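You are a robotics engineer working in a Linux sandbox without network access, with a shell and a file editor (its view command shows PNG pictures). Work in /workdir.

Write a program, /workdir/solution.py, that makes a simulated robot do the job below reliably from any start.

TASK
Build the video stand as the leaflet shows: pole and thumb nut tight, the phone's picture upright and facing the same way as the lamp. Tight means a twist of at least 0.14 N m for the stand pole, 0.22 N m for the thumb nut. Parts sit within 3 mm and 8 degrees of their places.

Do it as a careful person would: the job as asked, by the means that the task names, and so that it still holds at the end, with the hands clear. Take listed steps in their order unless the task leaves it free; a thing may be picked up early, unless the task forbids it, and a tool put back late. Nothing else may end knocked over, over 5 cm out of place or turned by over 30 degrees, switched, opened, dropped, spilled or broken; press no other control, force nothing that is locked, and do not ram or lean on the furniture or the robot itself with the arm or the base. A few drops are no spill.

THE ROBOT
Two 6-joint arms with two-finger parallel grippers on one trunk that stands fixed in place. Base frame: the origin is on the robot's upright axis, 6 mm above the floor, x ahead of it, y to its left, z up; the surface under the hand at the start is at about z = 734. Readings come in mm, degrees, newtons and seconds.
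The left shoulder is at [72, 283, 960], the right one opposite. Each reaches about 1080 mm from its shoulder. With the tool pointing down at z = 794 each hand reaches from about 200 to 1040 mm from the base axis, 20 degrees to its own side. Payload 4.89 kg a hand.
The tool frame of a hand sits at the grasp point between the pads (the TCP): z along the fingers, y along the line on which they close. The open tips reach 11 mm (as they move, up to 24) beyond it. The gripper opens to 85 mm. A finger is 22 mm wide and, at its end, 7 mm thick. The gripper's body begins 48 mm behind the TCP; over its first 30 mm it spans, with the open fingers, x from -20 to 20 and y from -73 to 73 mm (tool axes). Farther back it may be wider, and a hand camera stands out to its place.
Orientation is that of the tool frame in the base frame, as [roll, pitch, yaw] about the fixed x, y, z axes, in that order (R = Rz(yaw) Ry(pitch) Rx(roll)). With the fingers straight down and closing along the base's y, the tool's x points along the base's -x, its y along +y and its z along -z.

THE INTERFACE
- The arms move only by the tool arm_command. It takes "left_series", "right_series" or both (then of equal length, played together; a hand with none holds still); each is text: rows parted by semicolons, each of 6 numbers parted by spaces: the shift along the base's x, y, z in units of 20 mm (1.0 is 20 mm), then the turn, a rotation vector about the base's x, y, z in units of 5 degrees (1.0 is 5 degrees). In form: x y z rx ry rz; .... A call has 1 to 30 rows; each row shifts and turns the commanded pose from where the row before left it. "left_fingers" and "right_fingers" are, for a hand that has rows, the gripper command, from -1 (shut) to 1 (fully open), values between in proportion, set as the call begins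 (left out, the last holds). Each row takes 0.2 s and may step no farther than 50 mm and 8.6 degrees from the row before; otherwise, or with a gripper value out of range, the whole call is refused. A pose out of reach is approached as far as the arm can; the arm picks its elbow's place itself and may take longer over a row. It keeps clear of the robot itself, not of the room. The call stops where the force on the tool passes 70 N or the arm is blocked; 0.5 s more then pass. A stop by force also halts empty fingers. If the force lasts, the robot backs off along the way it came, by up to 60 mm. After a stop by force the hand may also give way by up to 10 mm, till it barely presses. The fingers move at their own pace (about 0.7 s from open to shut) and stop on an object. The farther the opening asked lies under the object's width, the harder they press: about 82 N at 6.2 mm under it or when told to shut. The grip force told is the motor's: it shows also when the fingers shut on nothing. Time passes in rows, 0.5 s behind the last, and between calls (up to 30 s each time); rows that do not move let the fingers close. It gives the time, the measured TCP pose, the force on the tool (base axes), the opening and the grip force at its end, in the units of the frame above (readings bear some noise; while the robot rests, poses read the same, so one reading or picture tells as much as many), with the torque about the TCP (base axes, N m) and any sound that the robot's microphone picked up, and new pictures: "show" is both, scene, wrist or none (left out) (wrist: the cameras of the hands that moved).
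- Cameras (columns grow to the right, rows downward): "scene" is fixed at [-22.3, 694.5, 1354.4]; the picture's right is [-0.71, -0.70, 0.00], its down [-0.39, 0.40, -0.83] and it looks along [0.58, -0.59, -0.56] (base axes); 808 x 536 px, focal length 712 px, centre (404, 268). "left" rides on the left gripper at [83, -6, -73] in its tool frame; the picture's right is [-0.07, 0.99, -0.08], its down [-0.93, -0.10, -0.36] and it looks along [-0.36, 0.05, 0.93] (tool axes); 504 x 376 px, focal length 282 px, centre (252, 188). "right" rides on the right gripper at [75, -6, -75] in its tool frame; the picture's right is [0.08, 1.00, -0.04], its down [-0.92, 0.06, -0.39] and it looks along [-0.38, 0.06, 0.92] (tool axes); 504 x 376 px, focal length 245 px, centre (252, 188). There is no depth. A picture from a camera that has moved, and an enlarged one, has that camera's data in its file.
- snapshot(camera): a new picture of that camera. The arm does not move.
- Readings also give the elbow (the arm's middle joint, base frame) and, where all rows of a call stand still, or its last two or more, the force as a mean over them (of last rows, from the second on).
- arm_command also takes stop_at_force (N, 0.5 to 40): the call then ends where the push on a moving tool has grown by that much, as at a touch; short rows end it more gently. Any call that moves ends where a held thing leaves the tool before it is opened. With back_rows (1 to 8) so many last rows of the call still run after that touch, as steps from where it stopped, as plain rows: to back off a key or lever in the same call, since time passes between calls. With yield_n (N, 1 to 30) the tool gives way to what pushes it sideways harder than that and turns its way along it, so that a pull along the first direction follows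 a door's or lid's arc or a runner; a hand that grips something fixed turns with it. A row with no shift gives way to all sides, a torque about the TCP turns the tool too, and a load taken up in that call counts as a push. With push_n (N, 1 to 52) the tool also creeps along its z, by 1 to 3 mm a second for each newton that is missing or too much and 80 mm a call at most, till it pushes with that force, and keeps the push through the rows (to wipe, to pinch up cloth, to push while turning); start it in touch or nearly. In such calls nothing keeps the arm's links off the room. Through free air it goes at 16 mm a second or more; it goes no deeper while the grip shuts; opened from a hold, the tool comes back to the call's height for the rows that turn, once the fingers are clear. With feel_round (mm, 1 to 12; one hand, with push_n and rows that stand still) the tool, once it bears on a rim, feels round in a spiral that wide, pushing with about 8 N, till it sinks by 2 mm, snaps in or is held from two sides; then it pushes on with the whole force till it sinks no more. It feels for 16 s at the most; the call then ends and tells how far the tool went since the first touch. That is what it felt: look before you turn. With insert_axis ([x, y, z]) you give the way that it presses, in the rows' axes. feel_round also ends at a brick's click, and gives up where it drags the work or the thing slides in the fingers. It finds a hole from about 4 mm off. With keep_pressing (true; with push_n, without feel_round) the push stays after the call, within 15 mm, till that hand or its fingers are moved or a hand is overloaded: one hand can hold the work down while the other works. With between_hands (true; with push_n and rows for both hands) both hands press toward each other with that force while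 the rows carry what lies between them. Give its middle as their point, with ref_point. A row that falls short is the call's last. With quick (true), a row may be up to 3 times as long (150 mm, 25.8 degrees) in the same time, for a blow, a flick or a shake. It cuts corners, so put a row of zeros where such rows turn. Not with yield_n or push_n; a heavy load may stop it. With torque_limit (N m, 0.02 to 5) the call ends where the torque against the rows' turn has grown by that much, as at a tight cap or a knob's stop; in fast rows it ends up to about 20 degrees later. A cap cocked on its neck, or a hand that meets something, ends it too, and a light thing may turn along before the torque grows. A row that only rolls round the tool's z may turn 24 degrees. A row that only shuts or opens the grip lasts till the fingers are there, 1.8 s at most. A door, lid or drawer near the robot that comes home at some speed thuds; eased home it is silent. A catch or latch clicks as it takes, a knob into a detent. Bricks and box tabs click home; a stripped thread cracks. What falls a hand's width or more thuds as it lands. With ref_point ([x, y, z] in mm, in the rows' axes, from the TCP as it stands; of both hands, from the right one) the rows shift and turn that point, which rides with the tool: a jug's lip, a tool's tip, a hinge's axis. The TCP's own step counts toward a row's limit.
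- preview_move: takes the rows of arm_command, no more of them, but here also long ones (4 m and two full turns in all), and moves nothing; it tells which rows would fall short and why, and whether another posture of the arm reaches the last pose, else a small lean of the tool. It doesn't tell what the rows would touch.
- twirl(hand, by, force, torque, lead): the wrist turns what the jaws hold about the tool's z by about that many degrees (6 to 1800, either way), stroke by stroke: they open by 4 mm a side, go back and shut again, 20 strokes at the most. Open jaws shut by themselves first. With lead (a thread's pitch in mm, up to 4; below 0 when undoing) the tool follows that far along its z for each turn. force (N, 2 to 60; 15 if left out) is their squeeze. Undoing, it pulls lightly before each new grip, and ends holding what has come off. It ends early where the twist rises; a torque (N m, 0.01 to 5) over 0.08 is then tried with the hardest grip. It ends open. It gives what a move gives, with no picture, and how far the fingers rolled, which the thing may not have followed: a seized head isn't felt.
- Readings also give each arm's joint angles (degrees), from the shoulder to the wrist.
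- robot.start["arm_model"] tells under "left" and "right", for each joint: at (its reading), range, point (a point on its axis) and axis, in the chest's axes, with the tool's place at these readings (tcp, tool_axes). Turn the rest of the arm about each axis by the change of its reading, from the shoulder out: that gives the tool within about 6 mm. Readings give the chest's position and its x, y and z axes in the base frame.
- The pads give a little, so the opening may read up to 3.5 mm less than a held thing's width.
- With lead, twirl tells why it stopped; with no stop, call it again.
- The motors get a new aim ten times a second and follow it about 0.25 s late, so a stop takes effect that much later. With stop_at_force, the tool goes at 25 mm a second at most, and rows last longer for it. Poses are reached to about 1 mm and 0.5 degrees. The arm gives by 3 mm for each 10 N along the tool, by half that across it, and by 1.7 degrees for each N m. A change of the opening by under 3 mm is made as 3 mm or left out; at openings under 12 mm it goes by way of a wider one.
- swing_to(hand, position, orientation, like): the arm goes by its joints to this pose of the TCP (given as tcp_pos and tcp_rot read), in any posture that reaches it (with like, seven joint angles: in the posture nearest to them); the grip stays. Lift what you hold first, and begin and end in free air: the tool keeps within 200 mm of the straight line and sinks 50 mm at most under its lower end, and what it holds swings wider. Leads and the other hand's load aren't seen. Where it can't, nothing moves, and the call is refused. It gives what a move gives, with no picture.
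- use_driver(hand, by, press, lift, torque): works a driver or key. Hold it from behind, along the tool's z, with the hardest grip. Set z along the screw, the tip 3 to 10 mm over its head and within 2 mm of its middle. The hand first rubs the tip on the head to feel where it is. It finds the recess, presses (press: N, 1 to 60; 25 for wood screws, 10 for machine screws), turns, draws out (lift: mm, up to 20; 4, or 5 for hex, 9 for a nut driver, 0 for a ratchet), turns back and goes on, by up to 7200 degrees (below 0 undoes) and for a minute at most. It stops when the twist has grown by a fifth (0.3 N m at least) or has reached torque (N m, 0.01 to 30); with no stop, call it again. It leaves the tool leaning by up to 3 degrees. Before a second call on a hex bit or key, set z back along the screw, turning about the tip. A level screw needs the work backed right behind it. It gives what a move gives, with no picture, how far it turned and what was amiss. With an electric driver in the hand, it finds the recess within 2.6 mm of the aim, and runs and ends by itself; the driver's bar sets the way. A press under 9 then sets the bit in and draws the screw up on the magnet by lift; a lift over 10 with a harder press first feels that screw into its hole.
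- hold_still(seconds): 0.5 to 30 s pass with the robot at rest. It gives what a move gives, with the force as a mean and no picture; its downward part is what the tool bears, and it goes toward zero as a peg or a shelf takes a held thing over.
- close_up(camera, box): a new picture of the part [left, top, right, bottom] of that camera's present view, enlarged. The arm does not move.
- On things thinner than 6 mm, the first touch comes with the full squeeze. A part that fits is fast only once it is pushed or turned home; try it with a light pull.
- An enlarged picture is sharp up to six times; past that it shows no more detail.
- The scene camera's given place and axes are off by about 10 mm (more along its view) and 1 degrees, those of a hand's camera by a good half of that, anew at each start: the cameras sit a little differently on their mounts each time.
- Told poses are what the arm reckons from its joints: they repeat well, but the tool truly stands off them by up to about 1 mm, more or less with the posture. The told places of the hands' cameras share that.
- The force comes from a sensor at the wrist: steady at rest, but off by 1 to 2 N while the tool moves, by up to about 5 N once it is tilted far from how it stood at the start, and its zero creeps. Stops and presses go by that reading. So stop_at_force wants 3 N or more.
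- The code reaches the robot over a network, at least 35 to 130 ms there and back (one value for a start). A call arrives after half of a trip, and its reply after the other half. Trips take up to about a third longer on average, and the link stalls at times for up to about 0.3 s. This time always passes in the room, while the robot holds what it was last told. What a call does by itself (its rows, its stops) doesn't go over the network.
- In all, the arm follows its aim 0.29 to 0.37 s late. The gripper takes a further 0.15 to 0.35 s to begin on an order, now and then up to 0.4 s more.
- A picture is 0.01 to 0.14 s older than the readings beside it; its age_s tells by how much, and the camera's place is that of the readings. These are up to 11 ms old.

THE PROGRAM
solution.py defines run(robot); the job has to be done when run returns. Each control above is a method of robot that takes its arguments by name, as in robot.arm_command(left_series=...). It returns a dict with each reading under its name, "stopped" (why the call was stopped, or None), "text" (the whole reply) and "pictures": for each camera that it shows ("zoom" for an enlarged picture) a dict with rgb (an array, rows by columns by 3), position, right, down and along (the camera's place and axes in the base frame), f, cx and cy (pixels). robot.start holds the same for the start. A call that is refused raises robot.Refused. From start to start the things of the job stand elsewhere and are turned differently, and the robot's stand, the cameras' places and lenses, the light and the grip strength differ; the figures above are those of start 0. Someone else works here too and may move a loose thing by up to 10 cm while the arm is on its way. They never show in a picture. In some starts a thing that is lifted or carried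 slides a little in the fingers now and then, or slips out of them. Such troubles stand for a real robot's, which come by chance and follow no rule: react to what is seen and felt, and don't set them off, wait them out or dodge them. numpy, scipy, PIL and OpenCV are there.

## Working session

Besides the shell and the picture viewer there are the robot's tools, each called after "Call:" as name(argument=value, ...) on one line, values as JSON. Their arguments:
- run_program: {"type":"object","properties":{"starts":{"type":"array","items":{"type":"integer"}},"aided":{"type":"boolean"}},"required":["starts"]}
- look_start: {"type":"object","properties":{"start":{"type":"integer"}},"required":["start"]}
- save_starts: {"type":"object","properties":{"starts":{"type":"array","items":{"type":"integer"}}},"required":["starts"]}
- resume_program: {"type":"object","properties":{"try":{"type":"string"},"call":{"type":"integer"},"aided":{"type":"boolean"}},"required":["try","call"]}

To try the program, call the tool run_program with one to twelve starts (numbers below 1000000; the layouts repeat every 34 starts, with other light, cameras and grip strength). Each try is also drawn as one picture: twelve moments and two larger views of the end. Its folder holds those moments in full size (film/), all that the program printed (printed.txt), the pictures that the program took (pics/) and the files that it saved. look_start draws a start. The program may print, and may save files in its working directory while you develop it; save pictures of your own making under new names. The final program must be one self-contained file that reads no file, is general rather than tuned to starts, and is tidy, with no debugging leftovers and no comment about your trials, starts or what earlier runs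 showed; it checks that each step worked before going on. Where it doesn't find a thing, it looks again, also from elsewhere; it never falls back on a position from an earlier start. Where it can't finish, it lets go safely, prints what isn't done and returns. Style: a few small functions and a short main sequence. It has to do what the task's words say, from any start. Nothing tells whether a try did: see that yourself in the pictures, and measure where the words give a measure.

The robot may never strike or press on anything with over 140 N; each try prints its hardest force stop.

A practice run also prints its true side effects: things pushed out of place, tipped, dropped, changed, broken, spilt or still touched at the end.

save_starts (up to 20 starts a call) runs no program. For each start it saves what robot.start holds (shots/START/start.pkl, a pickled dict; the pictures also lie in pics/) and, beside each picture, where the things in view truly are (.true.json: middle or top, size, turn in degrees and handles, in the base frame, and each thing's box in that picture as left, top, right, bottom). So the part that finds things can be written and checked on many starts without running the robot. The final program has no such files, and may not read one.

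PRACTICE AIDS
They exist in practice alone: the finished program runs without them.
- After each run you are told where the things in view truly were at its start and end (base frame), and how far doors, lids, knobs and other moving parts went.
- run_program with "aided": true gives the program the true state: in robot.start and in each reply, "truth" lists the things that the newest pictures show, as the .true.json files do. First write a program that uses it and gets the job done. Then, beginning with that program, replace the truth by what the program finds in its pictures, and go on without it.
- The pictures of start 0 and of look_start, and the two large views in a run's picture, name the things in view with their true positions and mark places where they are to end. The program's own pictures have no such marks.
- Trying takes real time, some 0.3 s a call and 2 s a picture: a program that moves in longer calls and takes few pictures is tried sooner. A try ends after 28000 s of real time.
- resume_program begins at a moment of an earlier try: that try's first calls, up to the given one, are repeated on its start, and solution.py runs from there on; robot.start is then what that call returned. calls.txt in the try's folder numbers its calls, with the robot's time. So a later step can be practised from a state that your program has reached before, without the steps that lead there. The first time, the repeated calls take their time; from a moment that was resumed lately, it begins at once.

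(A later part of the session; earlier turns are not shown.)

```bash
cd /workdir && ls && wc -l src/* && cat src/a_geometry.py
```

```text
dev
pics
runs
shots
solution.py
src
start0
tools
view
  164 src/a_geometry.py
  146 src/b_parts.py
  117 src/c_arm.py
  253 src/d_vision.py
  680 total
"""Builds the live video stand in the order of its leaflet.

The hand cameras find each part by matching a model of it to their pictures. Grips and paths are chosen for their
clearance, a part is measured again in the hand above its seat, and every step is checked by camera or by force.
Lengths are in mm, angles in degrees and forces in N; a pose is a 4 x 4 matrix, in the base frame unless said.
"""
from dataclasses import dataclass, replace
from functools import cached_property, lru_cache
from itertools import product

import cv2
import numpy as np
from numpy.linalg import inv, norm
from scipy import ndimage
from scipy.spatial import ConvexHull, KDTree
from scipy.spatial.transform import Rotation


class Setback(Exception):
    """A step did not go as planned."""


# ---------------------------------------------------------------- geometry

X, Y, Z = np.eye(3)


def pose(shift=(0, 0, 0), turn=(0, 0, 0)):
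    matrix = np.eye(4)
    matrix[:3, :3] = cv2.Rodrigues(np.radians(turn))[0]
    matrix[:3, 3] = shift
    return matrix


def put(frame, points):
    return points @ frame[:3, :3].T + frame[:3, 3]


def unit(vectors):
    return vectors / (norm(vectors, axis=-1, keepdims=True) + 1e-12)


def turn_between(start, end):
    """The rotation vector that turns one pose into the other."""
    return Rotation.from_matrix(end[:3, :3] @ start[:3, :3].T).as_rotvec(degrees=True)


def angle_between(a, b):
    return np.degrees(np.arccos(np.clip(unit(a) @ unit(b), -1, 1)))


def turned(frame, turn, pivot):
    return pose(pivot, turn) @ pose(-pivot) @ frame


def line(start, end, step=45):
    """Poses on the straight way to the end, each within one row of the one before."""
    shift, turn = end[:3, 3] - start[:3, 3], turn_between(start, end)
    count = int(max(norm(shift) / step, norm(turn) / 8)) + 1
    return [pose(shift * t) @ turned(start, turn * t, start[:3, 3]) for t in np.arange(1, count + 1) / count]


def thinned(items, most):
    return items if len(items) <= most else items[np.linspace(0, len(items) - 1, most).astype(int)]


def box(x, y, z, at=(0, 0)):
    """The corners of a box; x and y are half widths or ranges, z is a range."""
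    spans = [(-span, span) if np.isscalar(span) else span for span in (x, y, z)]
    return np.array(list(product(*spans)), float) + (*at, 0)


def rod(*rings, at=(0, 0)):
    """The corners of a round body, from rings of (radius, height)."""
    a = np.linspace(0, 2 * np.pi, 4 * int(2.5 * np.sqrt(rings[0][0])), endpoint=False)
    return np.vstack([np.c_[r * np.cos(a), r * np.sin(a), z + 0 * a] for r, z in rings]) + (*at, 0)


def patch(x, y, z, at=(0, 0)):
    return box(x, y, (z - 0.01, z + 0.02), at)


def spot(radius, z, at=(0, 0)):
    return rod((radius, z - 0.01), (radius, z + 0.02), at=at)


class Shape:
    """A body made of convex solids, each given as (colour, corners)."""

    def __init__(self, *solids):
        self.colours = [colour for colour, _ in solids]
        self.hulls = [ConvexHull(corners) for _, corners in solids]
        self.steps = [np.clip(np.ptp(corners, axis=0).max() / 60, 1.5, 6) for _, corners in solids]
        planes = [np.unique(hull.equations.round(5), axis=0) for hull in self.hulls]
        self.planes = np.vstack(planes)
        self.firsts = np.cumsum([0] + [len(p) for p in planes[:-1]])
        self.corners = np.vstack([corners for _, corners in solids])
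        self.middle = (self.corners.min(0) + self.corners.max(0)) / 2
        self.radius = norm(self.corners - self.middle, axis=1).max()

    @cached_property
    def edges(self):
        """Samples along the edges: point, tangent and the normals of the two faces that meet there."""
        samples = []
        for hull, step in zip(self.hulls, self.steps):
            for (face, k), other in np.ndenumerate(hull.neighbors):
                normals = hull.equations[[face, other], :3]
                a, b = hull.points[np.delete(hull.simplices[face], k)]
                if other > face and normals[0] @ normals[1] < 0.9999 and norm(b - a) > 0.3:
                    count = max(1, round(norm(b - a) / step))
                    samples += [(a + (b - a) * (i + 0.5) / count, unit(b - a), *normals) for i in range(count)]
        return np.array(samples)

    @cached_property
    def skin(self):
        """Samples of the outer faces: points, normals and colours."""
        random, samples, colours = np.random.default_rng(0), [], []
        for hull, step, colour in zip(self.hulls, self.steps, self.colours):
            a, b, c = hull.points[hull.simplices.T]
            areas = norm(np.cross(b - a, c - a), axis=1)
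            faces = random.choice(len(areas), int(hull.area / step ** 2 / 3), p=areas / areas.sum())
            points = np.einsum("nk,nkj->nj", random.dirichlet((1, 1, 1), len(faces)), hull.points[hull.simplices[faces]])
            samples.append(np.c_[points, hull.equations[faces, :3]])
            colours += [colour] * len(faces)
        points, normals = np.hsplit(np.vstack(samples), 2)
        outer = self.gap(points + 0.005 * normals) > 0
        return points[outer], normals[outer], np.array(colours)[outer]

    @cached_property
    def cloud(self):
        """Evenly spread points that stand for the body in clearance checks."""
        points = np.vstack([self.corners, self.edges[:, 0], self.skin[0]])
        return points[np.unique((points / 3).round(), axis=0, return_index=True)[1]]

    def gap(self, points):
        """How far each point lies outside the body."""
        heights = self.planes[:, :3] @ points.T + self.planes[:, 3:]
        return np.min([rows.max(0) for rows in np.split(heights, self.firsts[1:])], axis=0)

    def hides(self, points, eye):
        """Whether the body lies between each point and the eye."""
        near = points @ self.planes[:, :3].T + self.planes[:, 3]
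        drop = near - (self.planes[:, :3] @ eye + self.planes[:, 3]) + 1e-9
        crossing = near / drop
        enters = np.maximum.reduceat(np.where(drop > 0, crossing, 0), self.firsts, axis=1)
        leaves = np.minimum.reduceat(np.where(drop < 0, crossing, 1), self.firsts, axis=1)
        return (enters < leaves).any(1)

    def seen_edges(self, eye, most):
        """Points and tangents of the outline and the creases that show from the eye."""
        points, _, left, right = self.edges.transpose(1, 0, 2)
        a, b = ((eye - points) * left).sum(1) > 0, ((eye - points) * right).sum(1) > 0
        edges = thinned(self.edges[(a != b) | (a & ((left * right).sum(1) < 0.6))], most)
        edges = edges[~self.hides(edges[:, 0] + 0.1 * (edges[:, 2] + edges[:, 3]), eye)]
        return edges[:, 0], edges[:, 1]

    def seen_skin(self, eye, most):
        """Points and colours of the faces that show from the eye."""
        points, normals, colours = self.skin
        facing = thinned(np.flatnonzero((unit(eye - points) * normals).sum(1) > 0.3), most)
        facing = facing[~self.hides(points[facing] + 0.1 * normals[facing], eye)]
        return points[facing], colours[facing]
```

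```bash
cd /workdir && cat src/b_parts.py
```

```text
# ---------------------------------------------------------------- the parts
# Each model has its origin under its middle or peg, z up and -y to the front. All of a set share one size factor.

DARK, PALE, BEIGE, BLUE, RED, AMBER, YELLOW, GREEN, TEAL, ANY = range(10)
ROUND = 15      # the step in which a round part's turn about its own axis is tried
BOARD_HALF, BOARD_TOP = np.array([330, 150]), 12
PEG = box(5.9, 5.9, (0, 11))
BAR_SOCKETS = (-105, 0), (105, 0), (0, -48)
BOARD_SOCKETS = (-268, 90), (-178, 90), (-228, 5), (168, 5), (230, 5)


@dataclass(frozen=True)
class Grip:
    point: tuple            # lies between the pads
    width: float
    yaws: tuple             # lines on which the fingers may close; 0 is the part's x
    depths: tuple           # how far the tips may reach past the point, best first
    squeeze: float = 8      # how far under the width the fingers are told to go


@dataclass(frozen=True)
class Kind:
    shape: Shape                # the colour of its first solid is what the search goes by
    symmetry: int = 360         # the turn about z after which it looks the same
    rests: tuple = ((0, 0),)    # the tilts about x and y in which it lies still
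    grips: tuple = ()
    depth: float = 0            # how far it sinks into or over its seat
    torque: float = 0           # N m to screw it tight with, if it has a thread


def rounded(x, y, z, radius):
    """A plate in the x-z plane with round corners."""
    cuts = radius * (1 - np.sin(np.radians([0, 30, 60, 90])))
    return np.vstack([box(x - a, y, (z[0] + b, z[1] - b)) for a, b in zip(cuts, cuts[::-1])])


ALL_ROUND = tuple(range(0, 180, ROUND))
ON_ANY_SIDE = (0, 0), (90, 0), (180, 0)

BOARD = Kind(Shape(
    (BEIGE, box(*BOARD_HALF, (0, BOARD_TOP))), (ANY, rod((16, 12), (16, 24), at=(292, 5))),
    (ANY, box(23.5, 11.6, (12, 24), (232, -70))), (ANY, box(72.6, 11.8, (12, 26), (232, 94))),
    (ANY, box(36.5, 7, (12, 24), (168, -110))), *[(ANY, box(15.5, 15.5, (12, 23.5), at)) for at in BOARD_SOCKETS],
    *[(ANY, patch(7.3, 7.3, 23.5, at)) for at in BOARD_SOCKETS]))
LEAFLET = Kind(Shape(
    (DARK, spot(34.2, 0, (105.5, 45.4))), (DARK, patch(77.6, 9.4, 0.02, (100.5, 45.4))),
    (RED, spot(9.7, 0.04, (105.5, 45.4))), (YELLOW, spot(9.7, 0.04, (167.5, 45.4))),
    (PALE, box(210, (0, 297), (-2, 0)))), rests=((60, 0),))
FOOT = Kind(Shape(
    (DARK, rod((58, 2), (58, 12), (54, 16))), (ANY, rod((4, 16), (4, 26), (3, 28)))), ROUND)
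POLE = Kind(Shape(
    (DARK, rod((13.1, 22), (13.1, 50))), (PALE, rod((13, 0), (13, 22))), (PALE, rod((13, 50), (13, 58), (12, 59))),
    (ANY, rod((4, 59), (4, 80), (3, 81)))), ROUND, ((0, 0), (90, 0)),
    (Grip((0, 0, 38), 26, ALL_ROUND, (12, 6, 2)),), depth=12, torque=0.24)
BAR = Kind(Shape(
    (DARK, rounded(123, (0, 12), (-16, 16), 6)[:, [0, 2, 1]]), (DARK, box(10, (-38, -16), (0, 12))),
    (ANY, box(10, (-58, -38), (0, 12))), (ANY, spot(4.2, 12)),
    *[(ANY, patch(half, half, 12, at)) for at in BAR_SOCKETS for half in (10, 7.2)]),
    grips=tuple(Grip((x, 0, 6), 32, (90,), (4,)) for x in (26, -26, 45, -45)), depth=22)
NUT = Kind(Shape(
    (RED, rod((15.9, 4), (15.9, 16))), (RED, rod((10, 0), (10, 4))), (ANY, spot(4.3, 16))), ROUND, ON_ANY_SIDE,
    (Grip((0, 0, 10), 31, ALL_ROUND, (7, 4, 1)),), depth=10, torque=0.33)
RISER = Kind(Shape(
    (BLUE, box(10, 10, (11, 39.5))), (BLUE, PEG), (ANY, patch(7.25, 7.25, 39.5))), 90, ON_ANY_SIDE,
    (Grip((0, 0, 28), 20, (0, 90), (10, 5, 1)),), depth=11)
CRADLE = Kind(Shape(
    (DARK, box(70.4, 8.55, (11, 31.6))), (DARK, PEG), (DARK, patch(67.8, 6, 31.6))), 180, ON_ANY_SIDE,
    tuple(Grip((x, 0, 21.3), width, (yaw,), (8, 4)) for x, width, yaw in [(0, 17.1, 90), (25, 17.1, 90), (-25, 17.1, 90)]),
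    depth=11)
HOLDER = Kind(Shape(
    (RED, rod((14, 14), (14, 35))), (RED, box(5.9, 5.9, (0, 14))), (ANY, spot(11.9, 35))), 90, ON_ANY_SIDE,
    (Grip((0, 0, 25), 28, ALL_ROUND, (9, 5, 2)),), depth=11)
LAMP = Kind(Shape(
    (DARK, box(21, (6, 23.7), (14, 40))), (DARK, box(35, 6, (14, 60))), (DARK, box(35, (-13, 23.7), (11, 14))),
    (DARK, PEG), (DARK, patch(19.6, (7.4, 22.5), 40)), (PALE, box(29.3, (-6.02, -5.99), (17.5, 57.5))),
    *[(DARK, box(4, (-13, -10.5), (14, 60), (x, 0))) for x in (31, -31)],
    *[(DARK, box(1.7, (-10.5, -6), (14, 58), (x, 0))) for x in (33.3, -33.3)]),
    rests=((0, 0), (21, 0), (-31, 0), (93, 0), (-90, 0), (-131, 0), (180, 0), (0, 21), (0, -21), (0, 90), (0, -90)),
    grips=(Grip((0, 0, 40), 70, (0,), (10, 5, 0)), Grip((0, 0, 52), 12, (90,), (9,))), depth=11)
MICROPHONE = Kind(Shape(
    (DARK, rod((10, 1), (10, 44))), (PALE, rod((10, 44), (10, 62), (8, 65)))), ROUND, ON_ANY_SIDE,
    (Grip((0, 0, 48), 20, ALL_ROUND, (10, 5, 1)),), depth=18)
BATTERY = Kind(Shape(
    (GREEN, np.r_[box(17.7, 5, (50, 57)), box(16.7, 6, (50, 57)), box(16.7, 5, (50, 58))]),
    (PALE, np.r_[box(17.7, 5, (0, 50)), box(16.7, 6, (0, 50))])), 180, (*ON_ANY_SIDE, (0, 90)),
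    (Grip((0, 0, 50), 35.4, (0,), (3,)),), depth=26)
DIFFUSER = Kind(Shape(
    (AMBER, np.r_[box(31, 1.5, (3, 54)), box(28, 1.5, (0, 57))])), 180, ((0, 0), (90, 0)),
    (Grip((0, 0, 51), 3, (90,), (3,)),), depth=46)
WINDSCREEN = Kind(Shape(
    (YELLOW, rod((16.5, 0), (16.5, 29), (13, 34), (6, 37)))), ROUND, ON_ANY_SIDE,
    (Grip((0, 0, 25), 33, ALL_ROUND, (8, 4), squeeze=4),), depth=20)
PHONE = Kind(Shape(
    (TEAL, rounded(66, 4.2, (0, 64), 7)), (ANY, box(62, (-4.22, -4.19), (3, 61)))), 180, ((0, 0), (90, 0), (-90, 0)),
    (Grip((0, 0, 50), 8.4, (90,), (10,), squeeze=4),), depth=17)


@dataclass(eq=False)
class Thing:
    name: str
    kind: Kind
    parent: "Thing" = None      # what it is fitted to
    seat: tuple = None          # where its origin then lies on that
    play: int = 360             # the step of the turns about z in which it may sit there
    pose: np.ndarray = None     # None while its place is not known
    size: float = 1.0
    fitted: bool = False

    @property
    def shape(self):
        return self.kind.shape

    @property
    def frame(self):
        """Takes points of the model to the base frame."""
        return self.pose * (self.size, self.size, self.size, 1)

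    @property
    def middle(self):
        return put(self.frame, self.shape.middle)

    def seats(self):
        """All poses in which it sits properly on its parent."""
        return [self.parent.pose @ pose(np.multiply(self.seat, self.size), Z * turn) for turn in range(0, 360, self.play)]


def kit():
    """The parts in the leaflet's order."""
    foot = Thing("stand foot", FOOT, fitted=True)
    pole = Thing("stand pole", POLE, foot, (0, 0, 16), ROUND)
    bar = Thing("cross bar", BAR, pole, (0, 0, 59), ROUND)
    nut = Thing("thumb nut", NUT, pole, (0, 0, 71), ROUND)
    lamp_riser = Thing("lamp's riser", RISER, bar, (*BAR_SOCKETS[0], 1), 90)
    mic_riser = Thing("microphone's riser", RISER, bar, (*BAR_SOCKETS[1], 1), 90)
    cradle = Thing("phone cradle", CRADLE, bar, (*BAR_SOCKETS[2], 1), 180)
    holder = Thing("microphone holder", HOLDER, mic_riser, (0, 0, 28.5), 90)
    lamp = Thing("video lamp", LAMP, lamp_riser, (0, 0, 28.5))
    microphone = Thing("microphone", MICROPHONE, holder, (0, 0, 17), ROUND)
    diffuser = Thing("amber diffuser", DIFFUSER, lamp, (0, -8.2, 14), 180)
    battery = Thing("lamp battery", BATTERY, lamp, (0, 15, 14), 180)
    windscreen = Thing("windscreen", WINDSCREEN, microphone, (0, 0, 45), ROUND)
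    phone = Thing("demo phone", PHONE, cradle, (0, 0, 14.5))
    return [foot, pole, bar, nut, lamp_riser, mic_riser, cradle, holder, lamp, microphone, diffuser, battery,
            windscreen, phone]
```

```bash
cd /workdir && cat src/c_arm.py src/d_vision.py
```

```text
# ---------------------------------------------------------------- the arms

OPEN = 85
LINK_RADIUS = 62


def tip_reach(opening):
    """How far the finger tips reach beyond the TCP; they swing forward as they shut."""
    return np.sqrt(57 ** 2 - (opening / 2 - 5.2) ** 2) - 32.3


@lru_cache(maxsize=None)
def hand_shape(*openings):
    """The room that the hand takes, in the tool frame, as its fingers move between these openings."""
    def finger(opening):
        y, z = opening / 2, tip_reach(opening)
        return [np.r_[box(11, (y, y + 7), (z - 38, z - 3)), box(8, (y, y + 7), (z - 38, z))],
                box(8, (y + 7, y + 14), (z - 38, z - 5)),
                np.r_[box(20, (y + 1, y + 18), (z - 52, z - 36)), box(15, (y + 1, y + 34), (z - 58, z - 42)),
                      box(20, (y / 3, 57 + y / 2), (-90, -66))]]
    links = [np.vstack(corners) for corners in zip(*map(finger, openings))]
    body = [box(22, 44, (-100, -46)), rod((42, -310), (42, -96))[::4], box((-58, -30), 22, (-122, -76)),
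            box((64, 106), 25, (-122, -74)), box((30, 80), 15, (-130, -102))]
    return Shape(*[(DARK, corners) for corners in links + [link * (1, -1, 1) for link in links] + body])


def camera_pose(picture):
    axes = np.array([picture["right"], picture["down"], picture["along"]]).T
    return pose(picture["position"], Rotation.from_matrix(axes).as_rotvec(degrees=True))


class Arm:
    def __init__(self, robot, side):
        start = robot.start
        self.robot, self.side, self.sign = robot, side, 1 if side == "left" else -1
        self.model = {key: np.array(value, float) for key, value in start["arm_model"][side].items()}
        self.chest = pose(start["chest position"])
        self.aim = None             # the commanded pose, from which the next rows count
        self.read(start)
        self.mount = inv(self.tool) @ camera_pose(start["pictures"][side])
        self.focal = start["pictures"][side]["f"]
        self.mount_error = np.eye(4)
        self.white = np.ones(3)     # the camera's colour cast
        self.load = None            # the thing in the fingers
        self.hold = None            # its pose in the tool frame

    def read(self, reply):
        position, angles, joints, force, self.opening = (reply[f"{self.side}_{key}"] for key in (
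            "tcp_pos", "tcp_rot", "joint angles", "wrist_force", "opening"))
        self.tool = pose(position, Rotation.from_euler("xyz", angles, degrees=True).as_rotvec(degrees=True))
        self.joints, self.force = np.array(joints), np.array(force)
        if self.aim is None or reply["stopped"] or not self.near(self.aim):
            self.aim = self.tool
        return reply

    def near(self, goal):
        return norm(goal[:3, 3] - self.tool[:3, 3]) < 4 and norm(turn_between(self.tool, goal)) < 2

    def follow(self, poses, opening=None, **options):
        """Runs the tool through these poses, a row each."""
        if opening is not None:
            options[f"{self.side}_fingers"] = float(np.clip(2 * opening / OPEN - 1, -1, 1))
        for first in range(0, len(poses), 30):
            part = poses[first:first + 30]
            rows = [np.r_[(b[:3, 3] - a[:3, 3]) / 20, turn_between(a, b) / 5] for a, b in zip([self.aim] + part, part)]
            series = "; ".join(" ".join(f"{value:.5f}" for value in row) for row in rows)
            self.aim = part[-1]
            reply = self.read(self.robot.arm_command(**{f"{self.side}_series": series}, **options))
            if self.aim is not part[-1]:
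                break
        return reply

    def move(self, goal, step=45, **options):
        return self.follow(line(self.aim, goal, step) + [goal], **options)

    def fingers(self, opening):
        return self.follow([self.aim], opening)

    def forward(self, joints):
        """The tool's pose, and a point on each joint's axis with that axis."""
        frame, points, axes = self.chest, [], []
        for point, axis, angle in zip(self.model["point"], self.model["axis"], joints - self.model["at"]):
            points.append(put(frame, point))
            axes.append(frame[:3, :3] @ axis)
            joint = pose(point, axis * angle)
            joint[:3, 3] -= joint[:3, :3] @ point
            frame = frame @ joint
        tool = frame @ pose(self.model["tcp"])
        tool[:3, :3] = tool[:3, :3] @ self.model["tool_axes"].T
        return tool, np.array(points), np.array(axes)

    def solve(self, goal, seed=None):
        """Joint angles that reach the goal in the arm's usual posture, well within their ranges, or None."""
        joints = np.array(self.model["at"] if seed is None else seed)
        for _ in range(25):
            tool, points, axes = self.forward(joints)
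            error = np.r_[goal[:3, 3] - tool[:3, 3], 300 * cv2.Rodrigues(goal[:3, :3] @ tool[:3, :3].T)[0][:, 0]]
            if norm(error) < 1:
                if seed is None:
                    joints[6] = (joints[6] + 180) % 360 - 180
                low, high = self.model["range"].T
                within = ((joints > low + 7) & (joints < high - 7)) | (low == high)
                return joints if within.all() and 20 < joints[5] < 160 and 15 < joints[3] < 148 else None
            jacobian = np.r_[np.cross(axes, tool[:3, 3] - points).T, 300 * axes.T]
            step = np.degrees(np.linalg.solve(jacobian.T @ jacobian + 10 * np.eye(7), jacobian.T @ error))
            joints += step * min(1, 30 / np.abs(step).max())
        return None

    def links(self, joints):
        """Centres of balls that cover the arm from the shoulder to the wrist."""
        _, points, axes = self.forward(joints)
        shoulder, elbow, wrist, knuckle = points[[1, 3, 4, 5]]
        beside = elbow + axes[1] * ((shoulder - elbow) @ axes[1])
        chain = [shoulder, beside, elbow, wrist, knuckle, points[6] + axes[6] * ((knuckle - points[6]) @ axes[6])]
        return np.vstack([np.linspace(a, b, int(norm(b - a) / 45) + 2) for a, b in zip(chain, chain[1:])])


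# ---------------------------------------------------------------- seeing

PICTURE = np.array([504, 376])
DIRECTIONS = 8


def ramp(value, low, high):
    return np.clip((value - low) / (high - low), 0, 1)


def colour_cast(image):
    """The colour of grey in a picture: that of its bright pixels, the yellowish ones aside."""
    pixels = image.reshape(-1, 3)[::7] + 1.0
    pixels = pixels[(pixels.sum(1) > np.median(pixels.sum(1)) * 0.8) & (pixels.max(1) < 250)]
    blueness = pixels[:, 2] / pixels.sum(1)
    grey = pixels[blueness > np.percentile(blueness, 60)]
    return np.median(grey / grey.mean(1, keepdims=True), axis=0)


def joined(first, second):
    """Two tiles one above the other, evened out in brightness along their seam."""
    gain = np.sqrt(np.median((first[-1].sum(1) + 1.0) / (second[0].sum(1) + 1.0)))
    return np.vstack([first / gain, second * gain])


class View:
    """A hand camera's picture, with the camera's place and both hands as they stood."""

    def __init__(self, arm, picture, image, distance, hands):
        self.arm, self.hands = arm, hands
        self.told, self.focal = camera_pose(picture), picture["f"]
        self.centre = np.array([picture["cx"], picture["cy"]]) - 0.5
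        self.image = (image / arm.white).astype(np.float32)
        self.grain = distance / self.focal      # mm for each pixel
        self.nudge = np.zeros(3)                # what is left of the camera's error in this one picture
        self.blurred = lru_cache(maxsize=3)(lambda sigma: cv2.GaussianBlur(self.image, (0, 0), sigma))

    @property
    def pose(self):
        return self.told @ self.arm.mount_error @ pose(self.nudge)

    @property
    def eye(self):
        return self.pose[:3, 3]

    def project(self, points):
        local = put(inv(self.pose), points)
        return local[..., :2] / np.maximum(local[..., 2:], 1) * self.focal + self.centre

    def frames(self, pixels):
        return ((pixels > 2) & (pixels < np.array(self.image.shape[1::-1]) - 3)).all(-1)

    def shows(self, points, others):
        """Whether the points are in the picture and not behind a hand or one of the other things."""
        shown, eye = self.frames(self.project(points)), self.eye
        rays = unit(points - eye)
        for shape, frame in self.hands + [(thing.shape, thing.frame) for thing in others]:
            middle = put(frame, shape.middle) - eye
            passing = shown & (middle @ middle - (rays @ middle) ** 2 < shape.radius ** 2)
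            if passing.any():
                shown[passing] = ~shape.hides(put(inv(frame), (points - 1.5 * rays)[passing]), put(inv(frame), eye))
        return shown

    @cached_property
    def clear(self):
        """The pixels that the hands leave free."""
        rows, columns = np.mgrid[4:self.image.shape[0]:8, 4:self.image.shape[1]:8]
        rays = np.c_[(np.c_[columns.ravel(), rows.ravel()] - self.centre) / self.focal, np.ones(rows.size)]
        free = self.shows(put(self.pose, rays * self.grain * self.focal), []).reshape(rows.shape)
        return cv2.resize(cv2.erode(free.astype(np.uint8), np.ones((3, 3))), self.image.shape[1::-1]) > 0

    @cached_property
    def colours(self):
        """For each of the parts' colours, how well each pixel has it, from 0 to 1."""
        image = self.blurred(0.8)
        hue, saturation, value = cv2.split(cv2.cvtColor(image + 4, cv2.COLOR_RGB2HSV))
        value = value / np.percentile(value[::4, ::4], 85)

        def tint(middle, spread, least):
            off = np.abs((hue - middle + 180) % 360 - 180)
            return ramp(off, spread + 4, spread) * ramp(saturation, least - 0.06, least + 0.04) * ramp(value, 0.08, 0.16)
        tints = [tint(220, 20, 0.45), tint(0, 18, 0.5), tint(33, 9, 0.5), tint(52, 9, 0.5), tint(130, 22, 0.35),
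                 tint(172, 18, 0.3)]
        plain = 1 - np.max(tints, axis=0)
        beige = tint(45, 30, 0.13) * ramp(value, 0.3, 0.45) * plain
        return np.stack([ramp(value, 0.6, 0.42) * plain, ramp(value, 0.25, 0.4) * plain, beige, *tints]).astype(np.float16)

    @cached_property
    def evidence(self):
        """The colour maps and, after them, a map for each direction of how near an edge is; from -100 to 100."""
        image = self.blurred(max(0.8, 0.5 / self.grain))
        slope_x, slope_y = (cv2.Sobel(image, cv2.CV_32F, *order, scale=0.25) for order in ((1, 0), (0, 1)))
        scale, width = max(1, 0.6 / self.grain) / (image.mean(2) + 40), 2 * round(1.5 / self.grain) + 1
        maps = list(self.colours)
        for angle in np.arange(DIRECTIONS) * np.pi / DIRECTIONS:
            slope = cv2.addWeighted(slope_x, np.cos(angle), slope_y, np.sin(angle), 0)
            power = np.einsum("ijk,ijk->ij", slope, slope)
            aligned = power / (np.einsum("ijk,ijk->ij", slope_x, slope_x) + np.einsum("ijk,ijk->ij", slope_y, slope_y) + 1)
            strength = aligned ** 3 * power / (power + (0.2 / scale) ** 2)
            maps.append(cv2.blur(cv2.dilate(strength, np.ones((width, width))), (width, width)))
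        return np.stack([((layer * 200 - 100) * self.clear).astype(np.int8) for layer in maps])

    def sample(self, layers, pixels):
        columns, rows = np.moveaxis(pixels.round().astype(int), -1, 0)
        _, height, width = self.evidence.shape
        return self.evidence[layers, rows.clip(0, height - 1), columns.clip(0, width - 1)] * self.frames(pixels)

    def nearest_edges(self, points, tangents, reach):
        """For points on a model's edges: the way across the edge, how far off the pictured edge is, and its weight."""
        reach = max(reach, 3 * self.grain)
        across, steps = unit(np.cross(tangents, points - self.eye)), np.linspace(-reach, reach, 25)
        pixels = self.project(points[:, None] + across[:, None] * steps[:, None]).astype(np.float32)
        stride = reach / 12 / self.grain
        profile = cv2.remap(self.blurred(max(0.7, round(0.6 * stride, 1))), pixels, None, cv2.INTER_CUBIC,
                            borderMode=cv2.BORDER_REPLICATE)
        slope = norm(profile[:, 2:] - profile[:, :-2], axis=2) / min(1, stride)
        before, here, after = slope[:, :-2], slope[:, 1:-1], slope[:, 2:]
        contrast = (here / (profile[:, 2:-2].mean(2) + 40)) ** 2
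        weights = ((here >= before) & (here > after)) * contrast / (contrast + 0.04)
        weights *= np.exp(-(1.6 * steps[2:-2] / reach) ** 2)
        best = np.arange(len(points)), weights.argmax(1)
        between = np.clip(0.5 * (before - after)[best] / ((before - 2 * here + after)[best] - 1e-6), -1, 1)
        return across, steps[best[1] + 2] + between * reach / 12, weights[best]

    def outline(self, thing, others, reach):
        """The thing's edge points that show here, with what nearest_edges tells about them."""
        points, tangents = thing.shape.seen_edges(put(inv(thing.frame), self.eye), 900)
        points, tangents = put(thing.frame, points), tangents @ thing.pose[:3, :3].T
        shown = self.shows(points, [other for other in others if other.name != thing.name])
        if not shown.any():
            return np.zeros((0, 3)), np.zeros((0, 3)), np.zeros(0), np.zeros(0)
        return (points[shown], *self.nearest_edges(points[shown], tangents[shown], reach))

    def covers(self, thing):
        """The share of the thing that lies within the picture."""
        return self.frames(self.project(put(thing.frame, thinned(thing.shape.cloud, 80)))).mean()


def fit(groups, views, others, reaches, calibrate=False):
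    """Moves each group of things as one until their edges lie on the pictured ones, in ever finer rounds.

    With calibrate, the cameras' mounts and the size of the first thing are found as well.
    """
    arms = list(dict.fromkeys(view.arm for view in views))
    sizes = [6] * len(groups) + [3] * len(views) + [6] * len(arms) + [1]
    keys = [id(item) for item in (*groups, *views, *arms)] + ["size"]
    slots = dict(zip(keys, np.split(np.arange(sum(sizes)), np.cumsum(sizes))))

    def motion(points, across, pivot):
        return np.c_[across, np.radians(np.cross(points - pivot, across))]

    for reach in reaches:
        blocks, offsets, weights = [np.zeros((0, sum(sizes)))], [[]], [[]]
        for view, group in product(views, groups):
            for thing in filter(view.covers, group):
                points, across, offset, weight = view.outline(thing, others, reach)
                block, axes = np.zeros((len(points), sum(sizes))), view.pose[:3, :3]
                block[:, slots[id(group)]] = motion(points, across, group[0].middle)
                block[:, slots[id(view)]] = -across @ axes
                if calibrate:
                    block[:, slots[id(view.arm)]] = -motion(points, across, view.eye) @ np.kron(np.eye(2), axes)
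                    block[:, -1] = (thing is groups[0][0]) * (across * (points - thing.pose[:3, 3])).sum(1) / 300
                blocks.append(block), offsets.append(offset), weights.append(weight)
        stiffness, pull = np.full(sum(sizes), 0.02), np.zeros(sum(sizes))
        for view in views:
            stiffness[slots[id(view)]], pull[slots[id(view)]] = 8, -8 * view.nudge
        step = robust_step(np.vstack(blocks), np.concatenate(offsets), np.concatenate(weights), stiffness, pull, reach)
        for group in groups:
            (shift, turn), pivot = step[slots[id(group)]].reshape(2, 3), group[0].middle
            for thing in group:
                thing.pose = pose(shift) @ turned(thing.pose, turn, pivot)
        for view in views:
            view.nudge = view.nudge + step[slots[id(view)]]
        for arm in arms:
            arm.mount_error = arm.mount_error @ pose(*step[slots[id(arm)]].reshape(2, 3))
        groups[0][0].size *= 1 + step[-1] / 300
    scores = [likeness(group[0], views, others) for group in groups]
    for view in views:
        view.nudge = np.zeros(3)
    return scores


def robust_step(jacobian, offsets, weights, stiffness, pull, reach):
    """Damped least squares that pays less and less heed to stray offsets."""
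    step = np.zeros(len(stiffness))
    for spread in (0.8, 0.5, 0.3, 0.25, 0.25):
        weighted = jacobian.T * weights / (1 + ((offsets - jacobian @ step) / (spread * reach)) ** 2) ** 2
        step = np.linalg.solve(weighted @ jacobian + np.diag(stiffness), weighted @ offsets + pull)
    return step


def likeness(thing, views, others):
    """How well the pictures bear out the thing's pose, by its edges and colours, from 0 to 1."""
    edges, colours = [], []
    others = [other for other in others if other.name != thing.name]
    for view in views:
        if view.covers(thing):
            edges += list(view.outline(thing, others, 1.5)[3])
            points, expected = thing.shape.seen_skin(put(inv(thing.frame), view.eye), 300)
            points = put(thing.frame, points)
            shown = view.shows(points, others) & (expected != ANY)
            columns, rows = view.project(points[shown]).round().astype(int).T
            colours += list(view.colours[expected[shown], rows, columns].astype(float))
    return np.sqrt(np.mean(edges)) * np.mean(colours) if min(len(edges), len(colours)) > 15 else 0.0


def blobs(colour, views, grid, others):
    """Clumps of grid points that have the colour from all sides and belong to no known thing, largest first."""
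    points = grid.reshape(-1, 3)
    left = np.arange(len(points))
    agree, differ = np.zeros(len(points)), np.zeros(len(points))
    for view in views:
        votes = view.sample(colour, view.project(points[left]))
        agree[left] += votes > 0
        differ[left] += votes < 0
        left = left[differ[left] <= len(views) / 4]
    left = left[(agree[left] >= min(3, len(views))) & (agree[left] >= 3 * differ[left])]
    for thing in others:
        close = left[norm(points[left] - thing.middle, axis=1) < thing.shape.radius + 5]
        if {colour, ANY} & set(thing.shape.colours) or thing.kind is LEAFLET:
            margin = 12 if thing.kind is LEAFLET else 3
            left = np.setdiff1d(left, close[thing.shape.gap(put(inv(thing.frame), points[close])) < margin])
    labels = ndimage.label(np.isin(np.arange(len(points)), left).reshape(grid.shape[:3]))[0].ravel()[left]
    return sorted((points[left[labels == label]] for label in np.unique(labels)), key=len, reverse=True)


def attitudes(kind):
    """The ways in which a thing of this kind may be turned as it lies."""
    for tilt in kind.rests:
        upright = tilt[0] % 180 == 0 and tilt[1] == 0
        for yaw in range(0, kind.symmetry if upright else 360, 5 if kind.shape.radius > 65 else ROUND):
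            yield pose(turn=Z * yaw) @ pose(turn=(*tilt, 0))


def guesses(thing, views, blob):
    """Poses that put the thing's first solid in the blob, those that match the pictures best first."""
    anchor, middle, ranked = thing.shape.hulls[0].points.mean(0) * thing.size, blob.mean(0), []
    places = thinned(blob, 400)
    shifts = [view.project(places) - view.project(middle) for view in views]
    for attitude in attitudes(thing.kind):
        guess, score = replace(thing, pose=pose(middle) @ attitude @ pose(-anchor)), 0
        for view, shift in zip(views, shifts):
            eye = put(inv(guess.frame), view.eye)
            (edges, tangents), (skin, colours) = thing.shape.seen_edges(eye, 110), thing.shape.seen_skin(eye, 70)
            pixels = view.project(put(guess.frame, edges))
            along = view.project(put(guess.frame, edges + tangents)) - pixels
            layers = ANY + np.round(np.arctan2(along[:, 0], -along[:, 1]) / np.pi * DIRECTIONS).astype(int) % DIRECTIONS
            for layer, at in (layers, pixels), (colours[colours != ANY], view.project(put(guess.frame, skin[colours != ANY]))):
                score = score + view.sample(layer, at + shift[:, None]).sum(1) / max(1, len(layer))
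        ranked.append((score.max(), pose(places[score.argmax()] - middle) @ guess.pose))
    return sorted(ranked, key=lambda item: -item[0])
```

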